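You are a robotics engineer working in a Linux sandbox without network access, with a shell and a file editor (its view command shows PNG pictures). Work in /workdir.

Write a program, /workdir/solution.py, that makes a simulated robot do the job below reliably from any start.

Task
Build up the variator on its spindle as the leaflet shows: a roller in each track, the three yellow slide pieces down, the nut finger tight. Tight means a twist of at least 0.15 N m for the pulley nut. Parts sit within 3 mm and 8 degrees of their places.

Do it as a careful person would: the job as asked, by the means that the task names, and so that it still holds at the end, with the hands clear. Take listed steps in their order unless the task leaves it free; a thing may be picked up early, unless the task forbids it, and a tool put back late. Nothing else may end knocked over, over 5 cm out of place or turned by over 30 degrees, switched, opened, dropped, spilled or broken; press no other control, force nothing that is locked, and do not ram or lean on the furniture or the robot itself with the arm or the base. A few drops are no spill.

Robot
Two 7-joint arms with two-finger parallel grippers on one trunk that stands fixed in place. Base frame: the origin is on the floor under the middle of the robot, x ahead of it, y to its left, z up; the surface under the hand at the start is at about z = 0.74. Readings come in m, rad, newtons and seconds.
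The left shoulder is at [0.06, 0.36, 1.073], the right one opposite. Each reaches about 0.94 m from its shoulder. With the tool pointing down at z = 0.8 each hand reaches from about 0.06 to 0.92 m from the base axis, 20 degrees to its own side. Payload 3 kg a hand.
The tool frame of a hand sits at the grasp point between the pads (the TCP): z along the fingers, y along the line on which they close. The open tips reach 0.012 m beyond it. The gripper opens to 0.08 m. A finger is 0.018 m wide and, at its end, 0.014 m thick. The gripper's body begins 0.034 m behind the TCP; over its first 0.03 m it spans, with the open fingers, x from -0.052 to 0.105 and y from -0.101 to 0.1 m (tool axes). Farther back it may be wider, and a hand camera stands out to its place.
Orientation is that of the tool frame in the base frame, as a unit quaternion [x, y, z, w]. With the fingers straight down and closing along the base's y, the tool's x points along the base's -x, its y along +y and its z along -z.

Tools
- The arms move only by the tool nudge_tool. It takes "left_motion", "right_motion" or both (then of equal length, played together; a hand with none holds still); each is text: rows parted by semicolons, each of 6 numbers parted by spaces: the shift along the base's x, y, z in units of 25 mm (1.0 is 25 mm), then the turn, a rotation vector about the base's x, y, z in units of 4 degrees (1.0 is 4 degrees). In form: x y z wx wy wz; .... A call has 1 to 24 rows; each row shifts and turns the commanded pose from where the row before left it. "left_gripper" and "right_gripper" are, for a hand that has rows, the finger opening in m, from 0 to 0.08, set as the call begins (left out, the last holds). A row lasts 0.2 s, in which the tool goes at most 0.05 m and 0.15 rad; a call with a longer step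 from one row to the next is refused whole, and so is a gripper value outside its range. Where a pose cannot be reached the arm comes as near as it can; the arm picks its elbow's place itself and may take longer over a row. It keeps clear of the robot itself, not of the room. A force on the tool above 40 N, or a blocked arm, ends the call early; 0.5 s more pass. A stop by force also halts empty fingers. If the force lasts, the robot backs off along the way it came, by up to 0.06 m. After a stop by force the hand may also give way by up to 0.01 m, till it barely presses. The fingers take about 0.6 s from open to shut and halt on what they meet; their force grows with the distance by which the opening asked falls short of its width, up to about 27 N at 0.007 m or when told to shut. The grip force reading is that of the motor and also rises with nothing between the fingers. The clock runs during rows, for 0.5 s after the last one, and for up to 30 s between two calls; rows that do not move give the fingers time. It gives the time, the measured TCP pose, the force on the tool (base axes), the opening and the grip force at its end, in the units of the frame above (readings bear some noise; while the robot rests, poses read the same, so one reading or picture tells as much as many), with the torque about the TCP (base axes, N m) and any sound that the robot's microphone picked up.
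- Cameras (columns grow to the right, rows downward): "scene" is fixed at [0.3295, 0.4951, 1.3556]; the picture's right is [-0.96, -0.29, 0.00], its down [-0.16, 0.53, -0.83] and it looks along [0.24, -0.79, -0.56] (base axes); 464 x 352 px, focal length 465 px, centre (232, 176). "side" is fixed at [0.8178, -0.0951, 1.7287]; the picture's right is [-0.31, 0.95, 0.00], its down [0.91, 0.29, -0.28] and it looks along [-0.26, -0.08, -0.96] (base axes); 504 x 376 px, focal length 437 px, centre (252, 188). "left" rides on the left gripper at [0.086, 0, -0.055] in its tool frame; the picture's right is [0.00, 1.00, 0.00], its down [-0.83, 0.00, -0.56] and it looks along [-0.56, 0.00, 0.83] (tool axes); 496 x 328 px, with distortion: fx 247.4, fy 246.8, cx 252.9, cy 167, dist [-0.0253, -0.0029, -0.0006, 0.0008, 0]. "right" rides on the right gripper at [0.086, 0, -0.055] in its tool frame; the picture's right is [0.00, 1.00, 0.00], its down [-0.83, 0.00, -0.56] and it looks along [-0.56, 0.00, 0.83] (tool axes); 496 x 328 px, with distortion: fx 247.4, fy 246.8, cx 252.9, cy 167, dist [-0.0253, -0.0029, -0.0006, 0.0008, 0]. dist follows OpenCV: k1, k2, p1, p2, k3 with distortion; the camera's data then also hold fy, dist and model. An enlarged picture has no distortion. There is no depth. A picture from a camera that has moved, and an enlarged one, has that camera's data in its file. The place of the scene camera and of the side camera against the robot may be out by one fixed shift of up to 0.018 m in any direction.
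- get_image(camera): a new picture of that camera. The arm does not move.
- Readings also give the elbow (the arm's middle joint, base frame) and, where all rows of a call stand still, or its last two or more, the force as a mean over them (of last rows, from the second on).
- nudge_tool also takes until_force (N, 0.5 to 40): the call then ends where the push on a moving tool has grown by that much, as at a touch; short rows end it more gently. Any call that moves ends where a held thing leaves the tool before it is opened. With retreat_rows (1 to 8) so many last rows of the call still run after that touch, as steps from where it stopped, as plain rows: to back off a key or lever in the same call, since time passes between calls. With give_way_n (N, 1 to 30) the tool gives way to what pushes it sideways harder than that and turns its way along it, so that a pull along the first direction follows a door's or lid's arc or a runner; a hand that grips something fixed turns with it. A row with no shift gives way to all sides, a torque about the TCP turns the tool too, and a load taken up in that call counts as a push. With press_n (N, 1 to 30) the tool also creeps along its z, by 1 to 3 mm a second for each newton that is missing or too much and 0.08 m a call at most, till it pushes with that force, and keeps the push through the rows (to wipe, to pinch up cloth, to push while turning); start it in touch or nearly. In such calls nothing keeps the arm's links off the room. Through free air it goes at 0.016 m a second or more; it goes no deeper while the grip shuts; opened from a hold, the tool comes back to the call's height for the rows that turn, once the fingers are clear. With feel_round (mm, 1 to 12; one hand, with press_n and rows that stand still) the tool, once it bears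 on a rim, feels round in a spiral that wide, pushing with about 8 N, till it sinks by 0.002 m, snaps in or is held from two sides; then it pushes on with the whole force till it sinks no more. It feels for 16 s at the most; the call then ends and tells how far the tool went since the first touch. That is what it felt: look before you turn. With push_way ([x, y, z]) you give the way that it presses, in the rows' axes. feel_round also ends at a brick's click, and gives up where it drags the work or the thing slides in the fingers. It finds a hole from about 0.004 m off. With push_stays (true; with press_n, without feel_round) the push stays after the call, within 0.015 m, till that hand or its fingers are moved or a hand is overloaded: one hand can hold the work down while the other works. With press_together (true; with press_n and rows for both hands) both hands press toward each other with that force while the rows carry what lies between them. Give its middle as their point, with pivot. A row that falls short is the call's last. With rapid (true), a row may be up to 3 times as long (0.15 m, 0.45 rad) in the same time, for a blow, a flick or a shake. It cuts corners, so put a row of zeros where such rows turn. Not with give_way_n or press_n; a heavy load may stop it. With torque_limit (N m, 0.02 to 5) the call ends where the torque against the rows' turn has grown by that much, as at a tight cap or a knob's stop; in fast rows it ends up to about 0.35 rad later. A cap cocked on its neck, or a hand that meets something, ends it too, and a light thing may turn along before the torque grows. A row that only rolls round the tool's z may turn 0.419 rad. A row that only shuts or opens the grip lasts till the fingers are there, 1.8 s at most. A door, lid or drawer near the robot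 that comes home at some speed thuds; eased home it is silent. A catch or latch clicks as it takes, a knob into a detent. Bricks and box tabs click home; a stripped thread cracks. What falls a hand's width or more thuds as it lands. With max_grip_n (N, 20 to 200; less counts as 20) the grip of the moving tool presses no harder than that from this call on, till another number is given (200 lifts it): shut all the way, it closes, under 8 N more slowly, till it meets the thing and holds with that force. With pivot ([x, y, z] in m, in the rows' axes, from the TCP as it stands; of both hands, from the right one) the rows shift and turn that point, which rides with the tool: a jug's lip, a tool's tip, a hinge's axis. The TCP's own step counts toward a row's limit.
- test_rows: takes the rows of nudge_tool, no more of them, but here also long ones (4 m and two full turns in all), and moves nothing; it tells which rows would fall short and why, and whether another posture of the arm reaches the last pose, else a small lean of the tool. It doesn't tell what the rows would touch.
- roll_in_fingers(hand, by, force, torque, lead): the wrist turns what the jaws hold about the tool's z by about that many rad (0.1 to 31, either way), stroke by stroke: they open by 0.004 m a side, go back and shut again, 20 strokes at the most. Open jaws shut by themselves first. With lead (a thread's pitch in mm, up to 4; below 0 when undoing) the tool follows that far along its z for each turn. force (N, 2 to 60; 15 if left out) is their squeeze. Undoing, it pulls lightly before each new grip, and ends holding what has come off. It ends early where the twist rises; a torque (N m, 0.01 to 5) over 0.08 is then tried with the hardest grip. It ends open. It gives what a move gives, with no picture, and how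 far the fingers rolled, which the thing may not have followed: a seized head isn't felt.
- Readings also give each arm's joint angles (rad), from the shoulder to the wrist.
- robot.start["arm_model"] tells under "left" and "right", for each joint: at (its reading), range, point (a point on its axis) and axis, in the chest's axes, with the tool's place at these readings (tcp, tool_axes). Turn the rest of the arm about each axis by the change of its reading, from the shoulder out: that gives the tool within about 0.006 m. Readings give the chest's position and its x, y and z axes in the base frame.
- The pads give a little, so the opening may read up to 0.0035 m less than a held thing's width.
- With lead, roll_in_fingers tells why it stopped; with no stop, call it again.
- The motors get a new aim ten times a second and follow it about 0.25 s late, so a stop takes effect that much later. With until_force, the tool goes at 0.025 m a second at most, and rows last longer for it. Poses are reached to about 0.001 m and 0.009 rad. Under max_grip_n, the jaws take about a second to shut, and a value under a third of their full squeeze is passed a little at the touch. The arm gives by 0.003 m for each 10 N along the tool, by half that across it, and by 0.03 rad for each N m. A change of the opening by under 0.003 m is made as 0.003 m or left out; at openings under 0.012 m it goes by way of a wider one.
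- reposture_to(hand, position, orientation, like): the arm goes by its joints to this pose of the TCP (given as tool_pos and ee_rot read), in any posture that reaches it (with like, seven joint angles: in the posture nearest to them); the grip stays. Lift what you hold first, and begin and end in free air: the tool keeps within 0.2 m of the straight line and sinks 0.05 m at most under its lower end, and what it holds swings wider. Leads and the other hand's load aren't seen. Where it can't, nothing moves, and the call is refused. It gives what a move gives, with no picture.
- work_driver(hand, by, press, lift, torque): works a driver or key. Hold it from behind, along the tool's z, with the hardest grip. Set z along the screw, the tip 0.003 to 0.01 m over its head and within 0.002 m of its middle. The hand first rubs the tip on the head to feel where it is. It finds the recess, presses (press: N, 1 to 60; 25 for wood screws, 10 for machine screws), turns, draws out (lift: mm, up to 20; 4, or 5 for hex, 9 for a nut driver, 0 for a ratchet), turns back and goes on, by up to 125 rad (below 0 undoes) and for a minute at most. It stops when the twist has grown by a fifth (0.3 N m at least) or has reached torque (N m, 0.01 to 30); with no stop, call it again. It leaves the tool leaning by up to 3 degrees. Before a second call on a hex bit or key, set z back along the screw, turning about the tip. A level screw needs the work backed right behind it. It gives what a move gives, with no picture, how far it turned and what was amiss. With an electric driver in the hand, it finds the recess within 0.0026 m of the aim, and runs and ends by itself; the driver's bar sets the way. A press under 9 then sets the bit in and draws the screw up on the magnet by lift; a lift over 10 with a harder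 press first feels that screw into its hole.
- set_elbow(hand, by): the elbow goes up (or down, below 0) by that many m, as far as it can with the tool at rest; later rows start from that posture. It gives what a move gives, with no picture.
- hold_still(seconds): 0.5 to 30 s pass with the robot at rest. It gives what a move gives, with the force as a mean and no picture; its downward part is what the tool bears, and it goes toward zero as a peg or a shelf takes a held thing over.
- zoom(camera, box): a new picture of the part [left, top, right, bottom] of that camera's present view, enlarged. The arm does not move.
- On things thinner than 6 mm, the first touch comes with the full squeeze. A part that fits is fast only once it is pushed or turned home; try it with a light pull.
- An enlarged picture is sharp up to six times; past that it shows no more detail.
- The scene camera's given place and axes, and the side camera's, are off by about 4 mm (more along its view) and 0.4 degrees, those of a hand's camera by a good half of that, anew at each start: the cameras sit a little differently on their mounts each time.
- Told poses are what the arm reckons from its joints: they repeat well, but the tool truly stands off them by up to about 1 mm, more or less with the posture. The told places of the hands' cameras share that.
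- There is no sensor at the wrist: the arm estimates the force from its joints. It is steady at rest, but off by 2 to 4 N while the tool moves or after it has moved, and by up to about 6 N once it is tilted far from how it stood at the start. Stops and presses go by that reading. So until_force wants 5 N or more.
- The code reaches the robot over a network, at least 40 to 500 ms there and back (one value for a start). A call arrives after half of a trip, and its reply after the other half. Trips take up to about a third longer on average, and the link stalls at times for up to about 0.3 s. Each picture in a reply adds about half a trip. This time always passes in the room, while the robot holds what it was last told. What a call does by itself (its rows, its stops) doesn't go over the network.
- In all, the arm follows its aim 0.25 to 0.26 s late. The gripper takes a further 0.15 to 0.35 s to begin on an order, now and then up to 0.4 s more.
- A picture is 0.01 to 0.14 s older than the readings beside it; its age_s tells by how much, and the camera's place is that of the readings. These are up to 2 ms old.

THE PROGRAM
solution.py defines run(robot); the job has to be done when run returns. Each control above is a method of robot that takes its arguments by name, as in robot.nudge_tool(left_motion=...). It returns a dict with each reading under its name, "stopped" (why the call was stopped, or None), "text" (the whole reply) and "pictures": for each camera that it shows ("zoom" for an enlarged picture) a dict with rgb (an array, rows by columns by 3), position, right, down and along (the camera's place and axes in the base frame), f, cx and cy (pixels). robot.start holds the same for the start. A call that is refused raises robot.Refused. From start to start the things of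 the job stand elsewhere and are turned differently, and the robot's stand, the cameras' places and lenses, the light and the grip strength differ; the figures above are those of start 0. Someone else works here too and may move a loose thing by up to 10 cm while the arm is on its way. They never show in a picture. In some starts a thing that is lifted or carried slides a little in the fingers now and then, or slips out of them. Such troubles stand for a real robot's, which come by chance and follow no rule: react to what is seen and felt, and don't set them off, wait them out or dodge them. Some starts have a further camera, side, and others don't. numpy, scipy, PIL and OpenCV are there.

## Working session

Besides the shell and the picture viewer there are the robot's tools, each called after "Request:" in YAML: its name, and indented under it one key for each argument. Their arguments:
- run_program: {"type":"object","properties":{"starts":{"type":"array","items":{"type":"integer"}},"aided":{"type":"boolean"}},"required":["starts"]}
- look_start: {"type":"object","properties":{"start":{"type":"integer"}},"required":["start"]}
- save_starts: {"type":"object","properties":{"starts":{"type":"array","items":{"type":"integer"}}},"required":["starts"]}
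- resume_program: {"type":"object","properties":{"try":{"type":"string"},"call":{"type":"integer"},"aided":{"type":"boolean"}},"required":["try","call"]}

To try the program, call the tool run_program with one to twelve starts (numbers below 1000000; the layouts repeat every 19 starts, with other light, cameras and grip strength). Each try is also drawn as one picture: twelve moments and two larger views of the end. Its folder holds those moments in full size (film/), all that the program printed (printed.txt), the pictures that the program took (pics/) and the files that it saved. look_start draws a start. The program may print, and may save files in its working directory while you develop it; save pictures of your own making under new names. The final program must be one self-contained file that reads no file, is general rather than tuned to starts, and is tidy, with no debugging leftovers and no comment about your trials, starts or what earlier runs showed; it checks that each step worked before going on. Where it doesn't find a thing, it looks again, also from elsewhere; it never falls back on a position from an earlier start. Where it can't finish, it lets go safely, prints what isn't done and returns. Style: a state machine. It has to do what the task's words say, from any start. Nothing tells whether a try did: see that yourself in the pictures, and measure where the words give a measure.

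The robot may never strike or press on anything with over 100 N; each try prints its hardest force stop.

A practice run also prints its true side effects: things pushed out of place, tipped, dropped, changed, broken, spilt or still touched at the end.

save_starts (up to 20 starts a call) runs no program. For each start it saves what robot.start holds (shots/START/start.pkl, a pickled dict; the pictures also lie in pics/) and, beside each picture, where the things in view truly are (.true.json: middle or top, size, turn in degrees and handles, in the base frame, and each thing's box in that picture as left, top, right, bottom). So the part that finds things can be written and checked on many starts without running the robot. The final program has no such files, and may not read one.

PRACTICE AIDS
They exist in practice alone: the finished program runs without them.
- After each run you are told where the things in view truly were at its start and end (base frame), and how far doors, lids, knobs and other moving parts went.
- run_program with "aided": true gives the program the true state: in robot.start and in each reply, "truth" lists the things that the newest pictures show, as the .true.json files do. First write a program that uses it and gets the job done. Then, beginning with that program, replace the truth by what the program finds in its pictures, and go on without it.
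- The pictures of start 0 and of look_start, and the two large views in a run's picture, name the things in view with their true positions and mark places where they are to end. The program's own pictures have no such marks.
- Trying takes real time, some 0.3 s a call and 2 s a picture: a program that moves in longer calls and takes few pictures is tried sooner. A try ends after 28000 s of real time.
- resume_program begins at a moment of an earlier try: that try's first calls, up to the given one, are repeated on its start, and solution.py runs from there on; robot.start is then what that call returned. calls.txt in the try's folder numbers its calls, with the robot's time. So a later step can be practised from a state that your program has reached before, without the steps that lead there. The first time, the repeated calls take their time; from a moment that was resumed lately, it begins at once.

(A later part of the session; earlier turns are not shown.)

```bash
cd /workdir/dev; cat p4_arm.py p5_bench.py
```

```text
# ---------------------------------------------------------------- the arm

WIDE_OPEN = 0.08
TOUCH = 8.0


class Setback(Exception):
    """A step did not go as it should; the text says what was seen or felt."""


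class Chain:
    """The joints of one arm. Its postures keep the elbow over the line from the shoulder to the wrist."""

    def __init__(self, start, side):
        model = start['arm_model'][side]
        chest = frame(start['chest position'], start['chest axes'])
        self.axes = unit(model['axis']) @ chest[:3, :3].T
        self.points = carry(chest, model['point'])
        self.tool = chest @ frame(model['tcp'], model['tool_axes'])
        self.angles = np.array(model['at'])
        self.low, self.high = (np.array(model['range']) + (0.08, -0.08)).T
        self.low[3] = 0.5
        self.shoulder = self.points[0]

    def forward(self, angles):
        """The tool poses for a stack of postures, and how each joint moves the tool there."""
        T = pose(np.zeros((len(angles), 3)))
        axes, points = [], []
        for axis, point, turn in zip(self.axes, self.points, (angles - self.angles).T):
            axes.append(T[:, :3, :3] @ axis)
            points.append(carry(T, point[None])[:, 0])
            T = T @ pose(point, np.outer(turn, axis)) @ pose(-point)
        T = T @ self.tool
        return T, np.concatenate([np.cross(axes, T[:, :3, 3] - points), axes], axis=2).transpose(1, 2, 0)

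    def solve(self, tools):
        """The postures for a stack of tool poses, and which of them the arm can take."""
        offset = tools[:, :3, 3] - 0.2 * tools[:, :3, 2] - self.shoulder
        bearing = np.arctan2(offset[:, 1], offset[:, 0])
        angles = np.tile([0, 0.4, 0, 2.0, 0, 0.8, 0], (len(tools), 1))
        angles[:, 0], angles[:, 2] = np.maximum(bearing, 0), np.minimum(bearing, 0)
        angles[:, 6] = bearing - yaw_of(tools @ DOWN)
        for _ in range(20):
            reached, jacobian = self.forward(angles)
            jacobian[:, :, 2] = 0
            miss = difference(reached, tools)
            across = np.swapaxes(jacobian, 1, 2)
            step = (across @ np.linalg.solve(jacobian @ across + 1e-5 * np.eye(6), miss[..., None]))[..., 0]
            angles += step / np.maximum(1, np.abs(step).max(1, keepdims=True) / 0.3)
        middle = (self.low[6] + self.high[6]) / 2
        angles[:, 6] = wrapped(angles[:, 6] - middle) + middle
        within = np.all((angles > self.low) & (angles < self.high), axis=1) & (np.abs(angles[:, 4]) < 1.4)
        return angles, within & (np.abs(miss).max(1) < 0.3 * MM)


class Arm:
    """One arm with its gripper and its camera."""

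    def __init__(self, robot, side):
        self.robot, self.side = robot, side
        self.reading = robot.start
        self.aim = self.tool
        self.held_gap = None
        self.chain = Chain(robot.start, side)
        self.mount_error, self.mat_tint = np.eye(4), None
        self.lens = View(robot.start['pictures'][side], self.mount_error)
        self.mount = inverse(self.tool) @ self.lens.told
        self.mount_samples = 1

    @property
    def tool(self):
        turn = Rotation.from_quat(self.reading[self.side + '_ee_rot']).as_rotvec()
        return pose(self.reading[self.side + '_tool_pos'], turn)

    @property
    def gap(self):
        return self.reading[self.side + '_finger_gap']

    @property
    def angles(self):
        return np.array(self.reading[self.side + '_joint angles'])

    def call(self, control, aim=None, **arguments):
        """Gives an order that leaves the tool at aim, if it runs to its end; tells why it stopped, or None."""
        try:
            self.reading = getattr(self.robot, control)(**arguments)
        except self.robot.Refused as refusal:
            raise Setback(f'{control} was refused: {refusal}') from refusal
        stop = self.reading['stopped']
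        short = any('out of reach' in key for key in self.reading)
        self.aim = self.tool if stop or short or aim is None else aim
        if self.held_gap and (self.gap < self.held_gap - 5 * MM or 'left the tool' in (stop or '')):
            self.held_gap = None
            raise Setback('the part left the fingers')
        return stop

    def play(self, path, opening=None, **options):
        """Runs through a list of tool poses; tells why it stopped early, or None."""
        if opening is not None:
            options[self.side + '_gripper'] = round(float(np.clip(opening, 0, WIDE_OPEN)), 4)
        for first in range(0, len(path), 24):
            poses = np.array([self.aim] + list(path[first:first + 24]))
            steps = difference(poses[:-1], poses[1:]) / np.repeat([0.025, 4 * DEG], 3)
            options[self.side + '_motion'] = '; '.join(' '.join(f'{value:.4f}' for value in step) for step in steps)
            stop = self.call('nudge_tool', poses[-1], **options)
            if stop:
                return stop
        return None

    def line(self, target, stride):
        step = difference(self.aim, target)
        count = int(np.ceil(max(np.linalg.norm(step[:3]) / stride, np.linalg.norm(step[3:]) / 0.06, 1)))
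        return [stepped(self.aim, step * (k + 1) / count) for k in range(count)]

    def expect(self, target, stop):
        miss = difference(self.tool, target)
        if stop or np.linalg.norm(miss[:3]) > 5 * MM or np.linalg.norm(miss[3:]) > 3 * DEG:
            raise Setback(stop or f'the hand ended {np.linalg.norm(miss[:3]) / MM:.0f} mm from its aim')

    def move(self, target, stride=15 * MM):
        """Goes straight through free air."""
        self.expect(target, self.play(self.line(target, stride)))

    def swing(self, target, angles):
        """Goes by the joints through free air."""
        turn = Rotation.from_matrix(target[:3, :3]).as_quat()
        self.expect(target, self.call('reposture_to', target, hand=self.side, position=target[:3, 3].tolist(),
                                      orientation=turn.tolist(), like=angles.tolist()))

    def creep(self, target):
        """Goes slowly, up to the target or to a touch that a second try confirms; tells whether it touched."""
        for _ in range(4):
            before = self.tool[:3, 3]
            if not self.play(self.line(target, 4 * MM), until_force=TOUCH):
                return False
            if np.linalg.norm(self.tool[:3, 3] - before) < 1.5 * MM or np.linalg.norm(self.tool[:3, 3] - target[:3, 3]) < 3 * MM:
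                break
        return True

    def settle(self, target, point):
        """Nudges the tool sideways till a point that rides with it reads right, against the joints' friction."""
        for _ in range(3):
            miss = (carry(target, point) - carry(self.tool, point)) * (1, 1, 0)
            if np.linalg.norm(miss) < 0.5 * MM:
                break
            self.move(pose(0.6 * miss) @ self.aim)

    def open_to(self, opening):
        self.held_gap = None
        self.play([self.aim], opening)

    def finger_poses(self, tool):
        half = self.gap / 2
        return [tool @ upright(0, half, 0), tool @ upright(0, -half, 0, np.pi)]

    def view_from(self, picture):
        view = View(picture, self.mount_error, self.mat_tint)
        view.tool = view.told @ inverse(self.mount)
        view.screens = [(FINGER, place) for place in self.finger_poses(view.tool)]
        return view

    def look(self):
        return self.view_from(self.robot.get_image(camera=self.side)['pictures'][self.side])

    def zoom(self, box):
        reply = self.robot.zoom(camera=self.side, box=[int(round(side)) for side in box])
        return self.view_from(reply['pictures']['zoom'])

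    def look_at(self, points, margin=4 * MM):
        """An enlarged picture that holds these points."""
        lens = self.lens
        lens.told = self.tool @ self.mount
        lens.correct(self.mount_error)
        pixels = lens.project(points).reshape(-1, 2)
        size = np.array([lens.width, lens.height], float)
        extent = np.ptp(pixels, axis=0) + 2 * margin * lens.pixels_per_m(np.reshape(points, (-1, 3)).mean(0))
        half = size * np.clip(np.max(extent / size), 1 / 6, 0.9) / 2
        middle = np.clip((pixels.min(0) + pixels.max(0)) / 2, half, size - half)
        return self.zoom(np.r_[middle - half, middle + half])

    def look_over(self):
        """Six enlarged pictures that cover the view down to the fingertips."""
        width, height = self.lens.width, self.lens.height
        return [self.zoom([left * width, top * height, (left + 0.4) * width, (top + 0.4) * height])
                for top in (0, 0.31) for left in (0, 0.3, 0.6)]

    def learn_mount(self, view):
        """Averages the camera's told place on the hand over the pictures, as single readings are rounded."""
        self.mount_samples += 1
        self.mount = stepped(self.mount, difference(self.mount, inverse(self.tool) @ view.told) / self.mount_samples)


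# ---------------------------------------------------------------- the bench

Board = namedtuple('Board', 'pose half_width')
BOARD_LEAN = 33 * DEG
BOARD_HEIGHT = 0.28
LITTER_HEIGHT = 10 * MM
MAT_HEIGHT = 0.7 * MM
BERTH = 3 * MM
FAR = 0.05


def disc(radius):
    return cv2.getStructuringElement(cv2.MORPH_ELLIPSE, (2 * radius + 1, 2 * radius + 1))


def distance_to(mask):
    return cv2.distanceTransform(np.uint8(~mask), cv2.DIST_L2, 5) * MM


class Bench:
    """The fixture, the parts and what else stands about; its maps have cells of 1 mm, with rows along y."""
    CELLS = (660, 840)

    def __init__(self, fixture):
        self.fixture = fixture
        self.table = fixture[2, 3] + MAT_HEIGHT
        self.corner = np.r_[fixture[:2, 3] - (0.32, 0.42), self.table]
        self.parts = []
        self.boards = []
        self.wall = -np.inf
        self.top = np.ones(self.CELLS[::-1], bool)
        self.litter = np.full(self.CELLS[::-1], FAR)
        self.free = self.litter

    def places(self, cells):
        cells = np.asarray(cells, float)
        return self.corner + np.concatenate([cells, 0 * cells[..., :1]], axis=-1) * MM

    def read(self, chart, points):
        cells = np.clip(np.round((points[..., :2] - self.corner[:2]) / MM).astype(int), 0, np.subtract(self.CELLS, 1))
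        return chart[cells[..., 1], cells[..., 0]]

    def chart(self, views):
        """The paints in these pictures, laid out on the table."""
        chart = np.full(self.CELLS[::-1], UNSEEN, np.uint8)
        for view in views:
            lens = np.array([[view.focal[0], 0, view.centre[0]], [0, view.focal[1], view.centre[1]], [0, 0, 1]])
            to_pixels = lens @ view.T[:3, :3].T @ np.c_[MM * X, MM * Y, self.corner - view.eye]
            piece = cv2.warpPerspective(view.paints, to_pixels, self.CELLS, borderValue=UNSEEN,
                                        flags=cv2.INTER_NEAREST | cv2.WARP_INVERSE_MAP)
            chart = np.where(piece == UNSEEN, chart, piece)
        return chart

    def shadow(self, eye, points, margin=3):
        """The cells that a thing with these corners hides from the eye."""
        rays = points - eye
        cells = ((eye + rays * ((self.table - eye[2]) / rays[:, 2:]))[:, :2] - self.corner[:2]) / MM
        mask = np.zeros(self.CELLS[::-1], np.uint8)
        cv2.fillConvexPoly(mask, cv2.convexHull(np.int32(np.round(cells))), 1)
        return cv2.dilate(mask, disc(margin)) > 0

    def explained(self, eye):
        """For each paint, the cells in which the things known so far show it to the eye."""
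        beyond = ~self.top
        for board in self.boards:
            face = [(height * np.tan(BOARD_LEAN), side * board.half_width, height) for height in (0, 0.15) for side in (-1, 1)]
            beyond = beyond | self.shadow(eye, carry(board.pose, face))
        cells = {GREY: beyond.copy(), GREEN: beyond.copy(), GOLD: beyond.copy()}
        shaft = np.linalg.norm(FIXTURE.corners[:, :2], axis=1) < 10 * MM
        base = FIXTURE.corners[:, 2] < 15 * MM
        for which in (shaft, base, ~shaft & ~base):
            cells[GREY] |= self.shadow(eye, carry(self.fixture, FIXTURE.corners[which]))
        for part in self.parts:
            corners = part.kind.shape.corners
            cells[GREY] |= self.shadow(eye, carry(part.pose, corners))
            core = self.shadow(eye, carry(part.pose, corners[np.linalg.norm(corners[:, :2], axis=1) < 17 * MM]))
            if part.kind is ROLLER:
                cells[GREEN] |= core
            if part.kind in (SHEAVE, SLIDE, NUT) or part.kind is ROLLER and not part.seated:
                cells[GOLD] |= core
        return cells

    def patches(self, chart, eye):
        """The patches of paint that nothing known explains: their places and the kinds they may be, big ones first."""
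        left = {paint: np.uint8((chart == paint) & ~cells) for paint, cells in self.explained(eye).items()}
        width = distance_to(cv2.morphologyEx(left[GREY] | left[GOLD], cv2.MORPH_CLOSE, disc(9)) == 0)
        while width.max() > 28 * MM:
            cell = np.unravel_index(np.argmax(width), width.shape)[::-1]
            yield self.places(cell), (SHEAVE, PLATE)
            cv2.circle(width, tuple(map(int, cell)), 70, 0, -1)
        for paint, kinds in ((GREEN, (ROLLER,)), (GOLD, (SLIDE, NUT)), (GREY, (BOSS, WASHER))):
            mask = cv2.morphologyEx(left[paint], cv2.MORPH_OPEN, disc(2 if paint == GOLD else 1))
            _, _, sizes, middles = cv2.connectedComponentsWithStats(cv2.morphologyEx(mask, cv2.MORPH_CLOSE, disc(3)))
            for area, middle in sorted(zip(sizes[:, cv2.CC_STAT_AREA], middles), key=lambda patch: -patch[0]):
                if 50 < area < 1800:
                    yield self.places(middle), kinds

    def outline_table(self, charts):
        """Finds the top of the table, the wall beside it and the feet of the leaflets that stand on it."""
        bare = cv2.morphologyEx(np.uint8(np.any([chart == MAT for chart in charts], axis=0)), cv2.MORPH_OPEN, disc(4))
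        _, labels, sizes, _ = cv2.connectedComponentsWithStats(bare)
        bare = (bare > 0) & (sizes[labels, cv2.CC_STAT_AREA] > 5000)
        rows, columns = np.nonzero(bare)
        self.wall = self.corner[1] + np.percentile(rows, 0.2) * MM
        top = np.zeros(bare.shape, np.uint8)
        cv2.fillConvexPoly(top, cv2.convexHull(np.int32(np.c_[columns, rows])), 1)
        rows = np.unique(rows)
        ends = self.places(np.c_[bare.shape[1] - np.argmax(bare[rows, ::-1], axis=1), rows])
        seen = np.any([chart != UNSEEN for chart in charts], axis=0)
        ends = ends[(ends[:, 0] > self.fixture[0, 3] + 0.08) & self.read(seen, ends + 10 * MM * X)]
        self.boards, open_ends = [], np.ones(len(ends), bool)
        while len(self.boards) < 3 and open_ends.sum() > 50:
            board, on_it = self.straightest(ends, open_ends)
            if on_it.sum() < 50:
                break
            self.boards.append(board)
            open_ends &= ~on_it
            foot = carry(board.pose, rectangle(0, 0.3, -board.half_width, board.half_width, 0))
            cv2.fillConvexPoly(top, np.int32((foot - self.corner)[:, :2] / MM), 0)
        self.top = top > 0

    @staticmethod
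    def straightest(ends, open_ends):
        """The longest straight stretch among the far ends of the mat that no mat shows behind."""
        best = (None, np.zeros(len(ends), bool))
        for yaw in np.arange(-25, 25.1, 0.5) * DEG:
            depth = ends[:, 0] * np.cos(yaw) + ends[:, 1] * np.sin(yaw)
            bins = np.round(depth[open_ends] / (2 * MM))
            values, counts = np.unique(bins, return_counts=True)
            foot = np.mean(depth[open_ends][np.abs(bins - values[np.argmax(counts)]) <= 1])
            near = open_ends & (np.abs(depth - foot) < 2 * MM)
            stretch = np.cumsum(depth > foot + 6 * MM)
            near &= stretch == np.argmax(np.bincount(stretch, near))
            if near.sum() > best[1].sum():
                first, last = ends[near][[0, -1]]
                best = Board(upright(*(first + last) / 2, yaw), np.linalg.norm(last - first) / 2), near
        return best

    def note_litter(self, sights):
        """Maps the low things that are no parts, and how far each cell is from them and from the table's edge."""
        charts = [chart for chart, _ in sights]
        bare = np.any([chart == MAT for chart in charts], axis=0)
        other = np.any([(chart == WOOD) | (chart != UNSEEN) & ~self.explained(eye)[GREY] for chart, eye in sights], axis=0)
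        litter = cv2.morphologyEx(np.uint8(other & ~bare & self.top), cv2.MORPH_OPEN, disc(2)) > 0
        seen = np.any([chart != UNSEEN for chart in charts], axis=0)
        self.litter = distance_to(litter)
        self.free = distance_to(litter | ~self.top | ~seen)

    def seated(self, kind):
        return [part for part in self.parts if part.seated and part.kind is kind]

    def loose(self, kind=None):
        return [part for part in self.parts if not part.seated and kind in (None, part.kind)]

    def missing(self, kind):
        return sum(part.kind is kind and (part.seated or part.score > BEYOND_DOUBT) for part in self.parts) < kind.count

    def add(self, part):
        """Notes a part; of two in one place, or of one too many, the less sure one is dropped."""
        twins = [other for other in self.parts if (other.kind is part.kind or not other.seated)
                 and np.linalg.norm(other.middle - part.middle) < 12 * MM]
        if any(twin.seated or twin.score >= part.score for twin in twins):
            return
        self.parts = [other for other in self.parts if other not in twins] + [part]
        if len(self.loose(part.kind) + self.seated(part.kind)) > part.kind.count:
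            self.parts.remove(min(self.loose(part.kind), key=lambda other: other.score))

    def due(self):
        """The kind of part that the leaflet asks for next, or None."""
        return next((kind for kind in STEPS if len(self.seated(kind)) < kind.count), None)

    def off_spindle(self, point):
        return np.linalg.norm(point[..., :2] - self.fixture[:2, 3], axis=-1)

    def levels(self, eye, place):
        """The heights on which a thing may lie that the eye sees in front of this place on the table."""
        deck = self.table + (64.5 if self.seated(PLATE) else 47 if self.seated(SHEAVE) else 25) * MM
        over_deck = eye + (place - eye) * (deck + 8 * MM - eye[2]) / (place[2] - eye[2])
        return [self.table] + [deck] * bool(self.off_spindle(over_deck) < 60 * MM)

    def seats(self, kind):
        """The poses in which a part of this kind would sit right; the leaflet has one guide rib toward the robot."""
        sheave = self.seated(SHEAVE)
        centre = sheave[0].pose if sheave and kind.seat[0] else self.fixture
        first = (yaw_of(sheave[0].pose) if sheave else np.pi) + (30 * DEG if kind is ROLLER else 0)
        count = {ROLLER: 6, SHEAVE: 3, PLATE: 3, SLIDE: 3}.get(kind, 12)
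        return np.array([upright(*centre[:2, 3], self.fixture[2, 3] + kind.seat[1] * MM, first + 2 * np.pi * k / count)
                         @ pose(kind.seat[0] * MM * X) for k in range(count)])

    def free_seats(self, part):
        others = [other for other in self.parts if other.kind is part.kind and other is not part]
        seats = self.seats(part.kind)
        return seats[[all(np.linalg.norm(seat[:2, 3] - other.pose[:2, 3]) > 12 * MM for other in others) for seat in seats]]

    def own_seat(self, part):
        """The seat that is nearest to a part."""
        seats = self.seats(part.kind)
        return seats[np.argmin(np.linalg.norm(seats[:, :3, 3] - part.pose[:3, 3], axis=1))]

    def nearly_seated(self, part):
        miss = part.middle - carry(self.own_seat(part), part.kind.shape.middle)
        return np.linalg.norm(miss[:2]) < 6 * MM and abs(miss[2]) < 14 * MM and part.kind.askew(part.pose) < 25 * DEG

    def posts(self, parts):
        fixed = np.array(FIXTURE_POSTS) * MM
        places = carry(self.fixture, fixed[:, (0, 1, 4)])
        return np.concatenate([np.c_[places[:, :2], fixed[:, 2:4], places[:, 2]]] + [part.posts() for part in parts])

    def obstacles(self, without=None):
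        return self.posts([part for part in self.parts if part is not without])

    def obstacles_at_its_turn(self, part):
        """What will stand about when this part is due, with the variator as high as it gets."""
        later = STEPS[STEPS.index(part.kind):]
        others = [other for other in self.loose() if other is not part and other.kind in later]
        variator = [*self.fixture[:2, 3], 0, 55 * MM, self.table + (73 * MM if later[0] not in (BOSS, SHEAVE) else 0)]
        return np.vstack([self.posts(others), variator])

    def clearance(self, points, posts):
        """For each set of points in a stack: its least distance from the posts, the leaflets and the wall."""
        x, y, z = np.moveaxis(np.float32(points), -1, 0)
        least = np.minimum(y - np.float32(self.wall + BERTH), FAR)
        for board in self.boards:
            depth, side, height = np.moveaxis(np.float32(carry(inverse(board.pose), points)), -1, 0)
            outside = [height * np.sin(BOARD_LEAN) - depth * np.cos(BOARD_LEAN) - BERTH, np.abs(side) - board.half_width,
                       height - BOARD_HEIGHT]
            least = np.minimum(least, np.linalg.norm(np.maximum(outside, 0), axis=0))
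        for px, py, inner, outer, top in np.float32(posts):
            near = (z < top + FAR) & (np.abs(x - px) < outer + FAR) & (np.abs(y - py) < outer + FAR)
            radius = np.hypot(x[near] - px, y[near] - py)
            aside = np.maximum(np.maximum(radius - outer, inner - radius), 0)
            least[near] = np.minimum(least[near], np.hypot(aside, np.maximum(z[near] - top, 0)))
        return least.min(axis=-1)

    def litter_clearance(self, points):
        above = np.maximum(points[..., 2] - self.table - LITTER_HEIGHT, 0)
        return np.hypot(self.read(self.litter, points), above).min(axis=-1)
```

```bash
cd /workdir/dev; cat p6_planner.py
```

```text
# ---------------------------------------------------------------- choosing grasps, places, viewpoints and routes

Grasp = namedtuple('Grasp', 'cost part pose tool width opening direct')
HOVER = 62 * MM
SPARE = 10 * MM
MARGIN = 14 * MM
EASY = 25
DETOUR = 45
PITCHES = np.arange(-35, 51, 5) * DEG
SKEWS = np.array([0, -14, 14, -28, 28]) * DEG
LIFTS = np.array([0, 15, 30, 50, 75, 100, 130, 170, 220]) * MM
YAWS = np.arange(0, 360, 15) * DEG
NOTHING = np.zeros((0, 3))


def lacking(value, enough):
    """By how many mm a distance falls short."""
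    return np.maximum(enough - value / MM, 0)


class Planner:
    """Weighs the ways in which the hand can do a thing; costs are in points, and lower is better."""

    def __init__(self, arm, bench):
        self.arm, self.bench, self.chain = arm, bench, arm.chain

    def room(self, tools, gap, posts, load=NOTHING, aloft=False):
        """The hand's least distance from everything; the table counts for its tips and its load only when aloft."""
        low = np.concatenate([both_fingers(TIP_SKIN, gap), load])
        points = carry(tools, np.concatenate([low, both_fingers(SHANK_SKIN, gap), ARM_SKIN]))
        heights = points[..., 2] - self.bench.table
        floor = heights.min(1) - LITTER_HEIGHT if aloft else heights[:, len(low):].min(1) - 3 * MM
        return np.minimum(self.bench.clearance(points, posts), floor)

    def sight(self, tools, point, posts):
        """How far the line from the camera to a point passes from everything."""
        rays = (tools @ self.arm.mount)[:, :3, 3] - point
        return self.bench.clearance(point + unit(rays)[:, None] * np.arange(16, 130, 4)[:, None] * MM, posts)

    def workable(self, tools):
        """The postures at these poses, and whether the arm can come straight down to each from above."""
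        angles, fine = self.chain.solve(np.concatenate([tools, raised(tools, HOVER)]))
        low, high = np.split(angles, 2)
        return low, np.logical_and(*np.split(fine, 2)) & (np.abs(high - low).max(1) < 0.7)

    def rate(self, part, poses, tools, grip, posts, direct, spare=SPARE):
        """The possible ones among these grasps of a part, each with its cost."""
        width = grip.width * MM
        tips = both_fingers(TIP_SKIN, width + spare)
        lift = np.maximum(self.bench.table + 0.3 * MM - carry(tools, tips)[..., 2].min(1), 0)
        tools = raised(tools, lift)
        angles, fine = self.workable(tools)
        fine &= lift <= max(grip.bite - 1, 0) * MM
        if not fine.any():
            return []
        poses, tools, angles = poses[fine], tools[fine], angles[fine]
        room = self.room(tools, width + spare, posts)
        cost = 0.5 * lacking(room, 10) ** 2 + 8 * lacking(self.bench.litter_clearance(carry(tools, tips)), 3)
        cost += 0.3 * tilt_of(tools @ DOWN) / DEG + 30 * np.abs(tools[:, 2, 1]) + 2 * np.abs(angles - self.arm.angles).max(1)
        cost += lacking(self.sight(raised(tools, HOVER), part.middle, posts), 8) + DETOUR * (not direct)
        for missed in part.missed:
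            cost += 25 * (np.linalg.norm(difference(tools, missed) / np.repeat([10 * MM, 25 * DEG], 3), axis=1) < 1)
        return [Grasp(cost[k], part, poses[k], tools[k], width, width + spare, direct)
                for k in np.flatnonzero(room > 1.2 * MM)]

    def direct_grasps(self, part, posts):
        """The grasps with which the part can be fitted at once."""
        kind, grip = part.kind, part.kind.grips[0]
        if kind.askew(part.pose) > 40 * DEG:
            return []
        place = np.multiply(grip.centre, MM) + (TIP - grip.bite * MM) * UP
        holds = np.array([frame(place, [np.cross(UP, axis), axis, -UP]) for axis in grip.axes])
        if kind.seat[0]:
            holds = np.array([hold for hold in holds if self.chain.solve(self.bench.free_seats(part) @ hold)[1].any()])
        twins = [np.eye(4)]
        if kind is ROLLER:
            twins = [pose(turn=yaw * UP) @ pose(turn=roll * DEG * Y) for yaw in (0, np.pi) for roll in range(-30, 31, 10)]
        poses = np.repeat(kind.plainest(part.pose) @ np.array(twins), len(holds), axis=0)
        return self.rate(part, poses, poses @ np.tile(holds, (len(twins), 1, 1)), grip, posts, True) if len(holds) else []

    def fetching_grasps(self, part, posts, tight=False):
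        """The best grasps with which the part can be set down elsewhere; tight ones open less and may be askew."""
        kind, place, grasps = part.kind, part.kind.plainest(part.pose), []
        pitches = PITCHES[np.abs(PITCHES) < 31 * DEG] if kind in (SHEAVE, PLATE) else PITCHES
        for grip, skew in itertools.product(kind.grips[kind is ROLLER:], SKEWS if tight else [0]):
            tools = []
            for axis in np.array(grip.axes) @ (upright(0, 0, 0, skew) @ place)[:3, :3].T:
                if abs(axis[2]) < 0.15 and not (skew and len(grip.axes) > 6):
                    up = unit(UP - axis[2] * axis)
                    centre = carry(place, np.multiply(grip.centre, MM)) + (TIP + (0.5 - grip.bite) * MM) * up
                    tools += list(frame(centre, [np.cross(up, axis), axis, -up]) @ pose(turn=np.outer(pitches, Y)))
            if tools:
                across = np.ptp(carry(place, kind.shape.corners) @ tools[0][:3, 1]) / MM if skew else grip.width
                poses = np.tile(place, (len(tools), 1, 1))
                grasps += self.rate(part, poses, np.array(tools), grip._replace(width=across), posts, False,
                                    SPARE / 2 if tight else SPARE)
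        rated = [grasp._replace(cost=grasp.cost + self.settings(part, inverse(grasp.tool) @ place, grasp.width)[1][0])
                 for grasp in sorted(grasps, key=lambda grasp: grasp.cost)[:120]]
        return [grasp for grasp in rated if np.isfinite(grasp.cost)]

    def best_grasp(self, parts, fetch=False, at_its_turn=False):
        """The cheapest grasp of any of these parts, or None; with fetch, one for setting it aside."""
        posts = self.bench.obstacles_at_its_turn if at_its_turn else self.bench.obstacles
        grasps = [] if fetch else [grasp for part in parts for grasp in self.direct_grasps(part, posts(part))]
        if all(grasp.cost > DETOUR for grasp in grasps):
            grasps += [grasp for part in parts for grasp in self.fetching_grasps(part, posts(part))]
        if all(grasp.cost > DETOUR + EASY for grasp in grasps) and not at_its_turn:
            grasps += [grasp._replace(cost=grasp.cost + EASY)
                       for part in parts for grasp in self.fetching_grasps(part, posts(part), tight=True)]
        return min(grasps, key=lambda grasp: grasp.cost, default=None)

    def settings(self, part, held, width):
        """Tool poses that set a held part down at the origin, with their costs, best first."""
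        kind = part.kind
        exact = np.arctan2(*kind.up(DOWN @ held)[::2])
        tools = pointing_down((0, 0, 0)) @ pose(turn=np.outer(np.r_[PITCHES, -exact], Y))
        low = np.concatenate([carry(held, kind.skin), TIP_SKIN])
        shift = -carry(tools @ held, kind.shape.middle[None])[:, 0]
        shift[:, 2] = -carry(tools, low)[..., 2].min(1)
        tools = pose(shift) @ tools
        off = kind.askew(tools @ held) / DEG
        if kind.askew(part.pose) > 135 * DEG:
            off = np.maximum(off - 90, 0)
        fall = carry(tools @ held, kind.skin)[..., 2].min(1)
        cost = 0.8 * off + 0.2 * tilt_of(tools @ DOWN) / DEG + 2 * fall / MM
        cost[(off > kind.tipping) | (carry(tools, PALM.corners)[..., 2].min(1) < 4 * MM)] = np.inf
        order = np.argsort(cost)
        return tools[order], cost[order]

    def clear_spots(self, part, posts, avoid):
        """Places on the table where a part may stand, the most promising ones first and well apart."""
        bench, radius = self.bench, part.kind.shape.radius
        spots = bench.places(np.mgrid[0:bench.CELLS[0]:10, 0:bench.CELLS[1]:10].reshape(2, -1).T)
        edge = bench.read(bench.free, spots) - min(radius, 55 * MM)
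        round_about = bench.clearance(spots[:, None] + ring(min(radius, 55 * MM), 5 * MM, 16), posts)
        cost = lacking(edge, 25) + lacking(round_about, 35) + 0.5 * lacking(bench.off_spindle(spots), 150)
        cost += 0.3 * lacking(0.12 - np.abs(np.linalg.norm((spots - self.chain.shoulder)[:, :2], axis=1) - 0.53), 0)
        cost += 30 * np.linalg.norm(spots - part.middle, axis=1) + 0.3 * lacking(spots[:, 1] - bench.wall, 130)
        cost[(edge < 2 * MM) | (round_about < 4 * MM)] = np.inf
        for spot in avoid:
            cost[np.linalg.norm((spots - spot)[:, :2], axis=1) < 30 * MM] = np.inf
        for _ in range(16):
            if np.isfinite(cost.min()):
                spot = spots[np.argmin(cost)]
                cost[np.linalg.norm(spots - spot, axis=1) < 35 * MM] = np.inf
                yield spot

    def putting_down(self, part, held, width, avoid):
        """The tool pose that sets a held part where it can best be taken again, or None."""
        kind, posts, best = part.kind, self.bench.obstacles(part), (np.inf, None)
        settings, costs = self.settings(part, held, width)
        count = min(3, np.isfinite(costs).sum())
        if not count:
            return None
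        settings = (pose(turn=np.outer(YAWS, UP))[:, None] @ settings[:count]).reshape(-1, 4, 4)
        for spot in self.clear_spots(part, posts, avoid):
            tools = pose(spot) @ settings
            angles, fine = self.workable(tools)
            if not fine.any():
                continue
            tools, room = tools[fine], self.room(tools[fine], width + SPARE, posts)
            cost = np.tile(costs[:count], len(YAWS))[fine] - costs[0] + lacking(room, 12) ** 2
            cost += 8 * lacking(self.bench.litter_clearance(carry(tools, np.r_[PALM.corners, both_fingers(TIP_SKIN, width + SPARE)])), 5)
            cost += np.abs(angles[fine] - self.arm.angles).max(1) + np.where(room > 3 * MM, 0, np.inf)
            for k in np.argsort(cost)[:5]:
                then = Part(kind, kind.at_rest(tools[k] @ held, self.bench.table))
                later = np.concatenate([posts, self.bench.obstacles_at_its_turn(part)])
                grasps = self.direct_grasps(then, later) or self.fetching_grasps(then, later)
                total = cost[k] + min((grasp.cost - DETOUR * (kind.askew(then.pose) > 1) for grasp in grasps), default=200)
                if total < best[0]:
                    best = total, tools[k]
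                if total < EASY:
                    return tools[k]
        return best[1]

    def viewpoint(self, part, unlike=None):
        """A tool pose with a clear view of a part, the present one if it will do; unlike is an eye to keep away from."""
        point, posts, mount = part.middle, self.bench.obstacles(part), self.arm.mount
        nearest = 0.13 + part.kind.shape.radius
        tools = [pointing_down((0, 0, 0), yaw, pitch * DEG) for yaw in YAWS[::2] for pitch in (-20, 0, 20)]
        tools = [pose(point - carry(tool @ mount, distance * Z)) @ tool for tool in tools for distance in (nearest, nearest + 0.06)]
        tools = np.array([self.arm.aim] + tools)
        angles, fine = self.chain.solve(tools)
        cameras = tools @ mount
        x, y, z = np.einsum('nij,ni->jn', cameras[:, :3, :3], point - cameras[:, :3, 3])
        fine[0] = (abs(x[0]) < 0.6 * z[0] and abs(y[0] + 0.1 * z[0]) < 0.36 * z[0] and z[0] < nearest + 0.08)
        cost = 2 * lacking(self.sight(tools, point, posts), 8) + 2 * np.abs(angles - self.arm.angles).max(1)
        cost[1:] += 5 + 0.1 * tilt_of(tools[1:] @ DOWN) / DEG + 50 * (z[1:] - nearest)
        if unlike is not None:
            cost += 60 * np.maximum(unit(cameras[:, :3, 3] - point) @ unit(unlike - point) - 0.8, 0) / 0.2
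        for k in np.argsort(np.where(fine, cost, np.inf))[:fine.sum()]:
            if k == 0 or self.room(tools[[k]], self.arm.gap, self.bench.obstacles(), aloft=True)[0] > MARGIN:
                return tools[k]
        raise Setback(f'there is no place from which to see the {part.kind.name}')

    def corners(self, end, posts, load):
        """The poses over this one, or else over and beside it, that leave room to swing; with their postures."""
        gap = self.arm.gap
        for aside in np.vstack([np.zeros(3), ring(20 * MM, 0, 8), ring(40 * MM, 0, 8)]):
            tools = pose(aside) @ raised(end, LIFTS[1:] if aside.any() else LIFTS)
            angles, fine = self.chain.solve(tools)
            fine[0] |= np.allclose(tools[0], self.arm.aim)
            fine = np.logical_and.accumulate(fine) & (self.room(tools, gap, posts, load, True) > MARGIN)
            ways = [pose(np.outer((0.3, 0.6), tool[:3, 3] - end[:3, 3])) @ end for tool in tools]
            found = [(tools[k], angles[k]) for k in np.flatnonzero(fine)
                     if not aside.any() or self.room(ways[k], gap, posts, load, True).min() > 2 * MM]
            if found:
                return found
        return []

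    def route(self, start, target, posts, load):
        """The lowest clear way: straight up, over by the joints, straight down. Gives its two corners and a posture."""
        pairs = itertools.product(self.corners(start, posts, load), self.corners(target, posts, load))
        for (first, leave), (second, arrive) in sorted(pairs, key=lambda pair: pair[0][0][2, 3] + pair[1][0][2, 3]):
            count = int(np.sum(np.abs(arrive - leave) * (0.7, 0.7, 0.5, 0.5, 0.3, 0.3, 0.12)) / (12 * MM)) + 3
            path = self.chain.forward(np.linspace(leave, arrive, count))[0]
            if self.room(path, self.arm.gap, posts, load, True).min() > MARGIN - 1 * MM:
                return first, second, arrive
        return None
```

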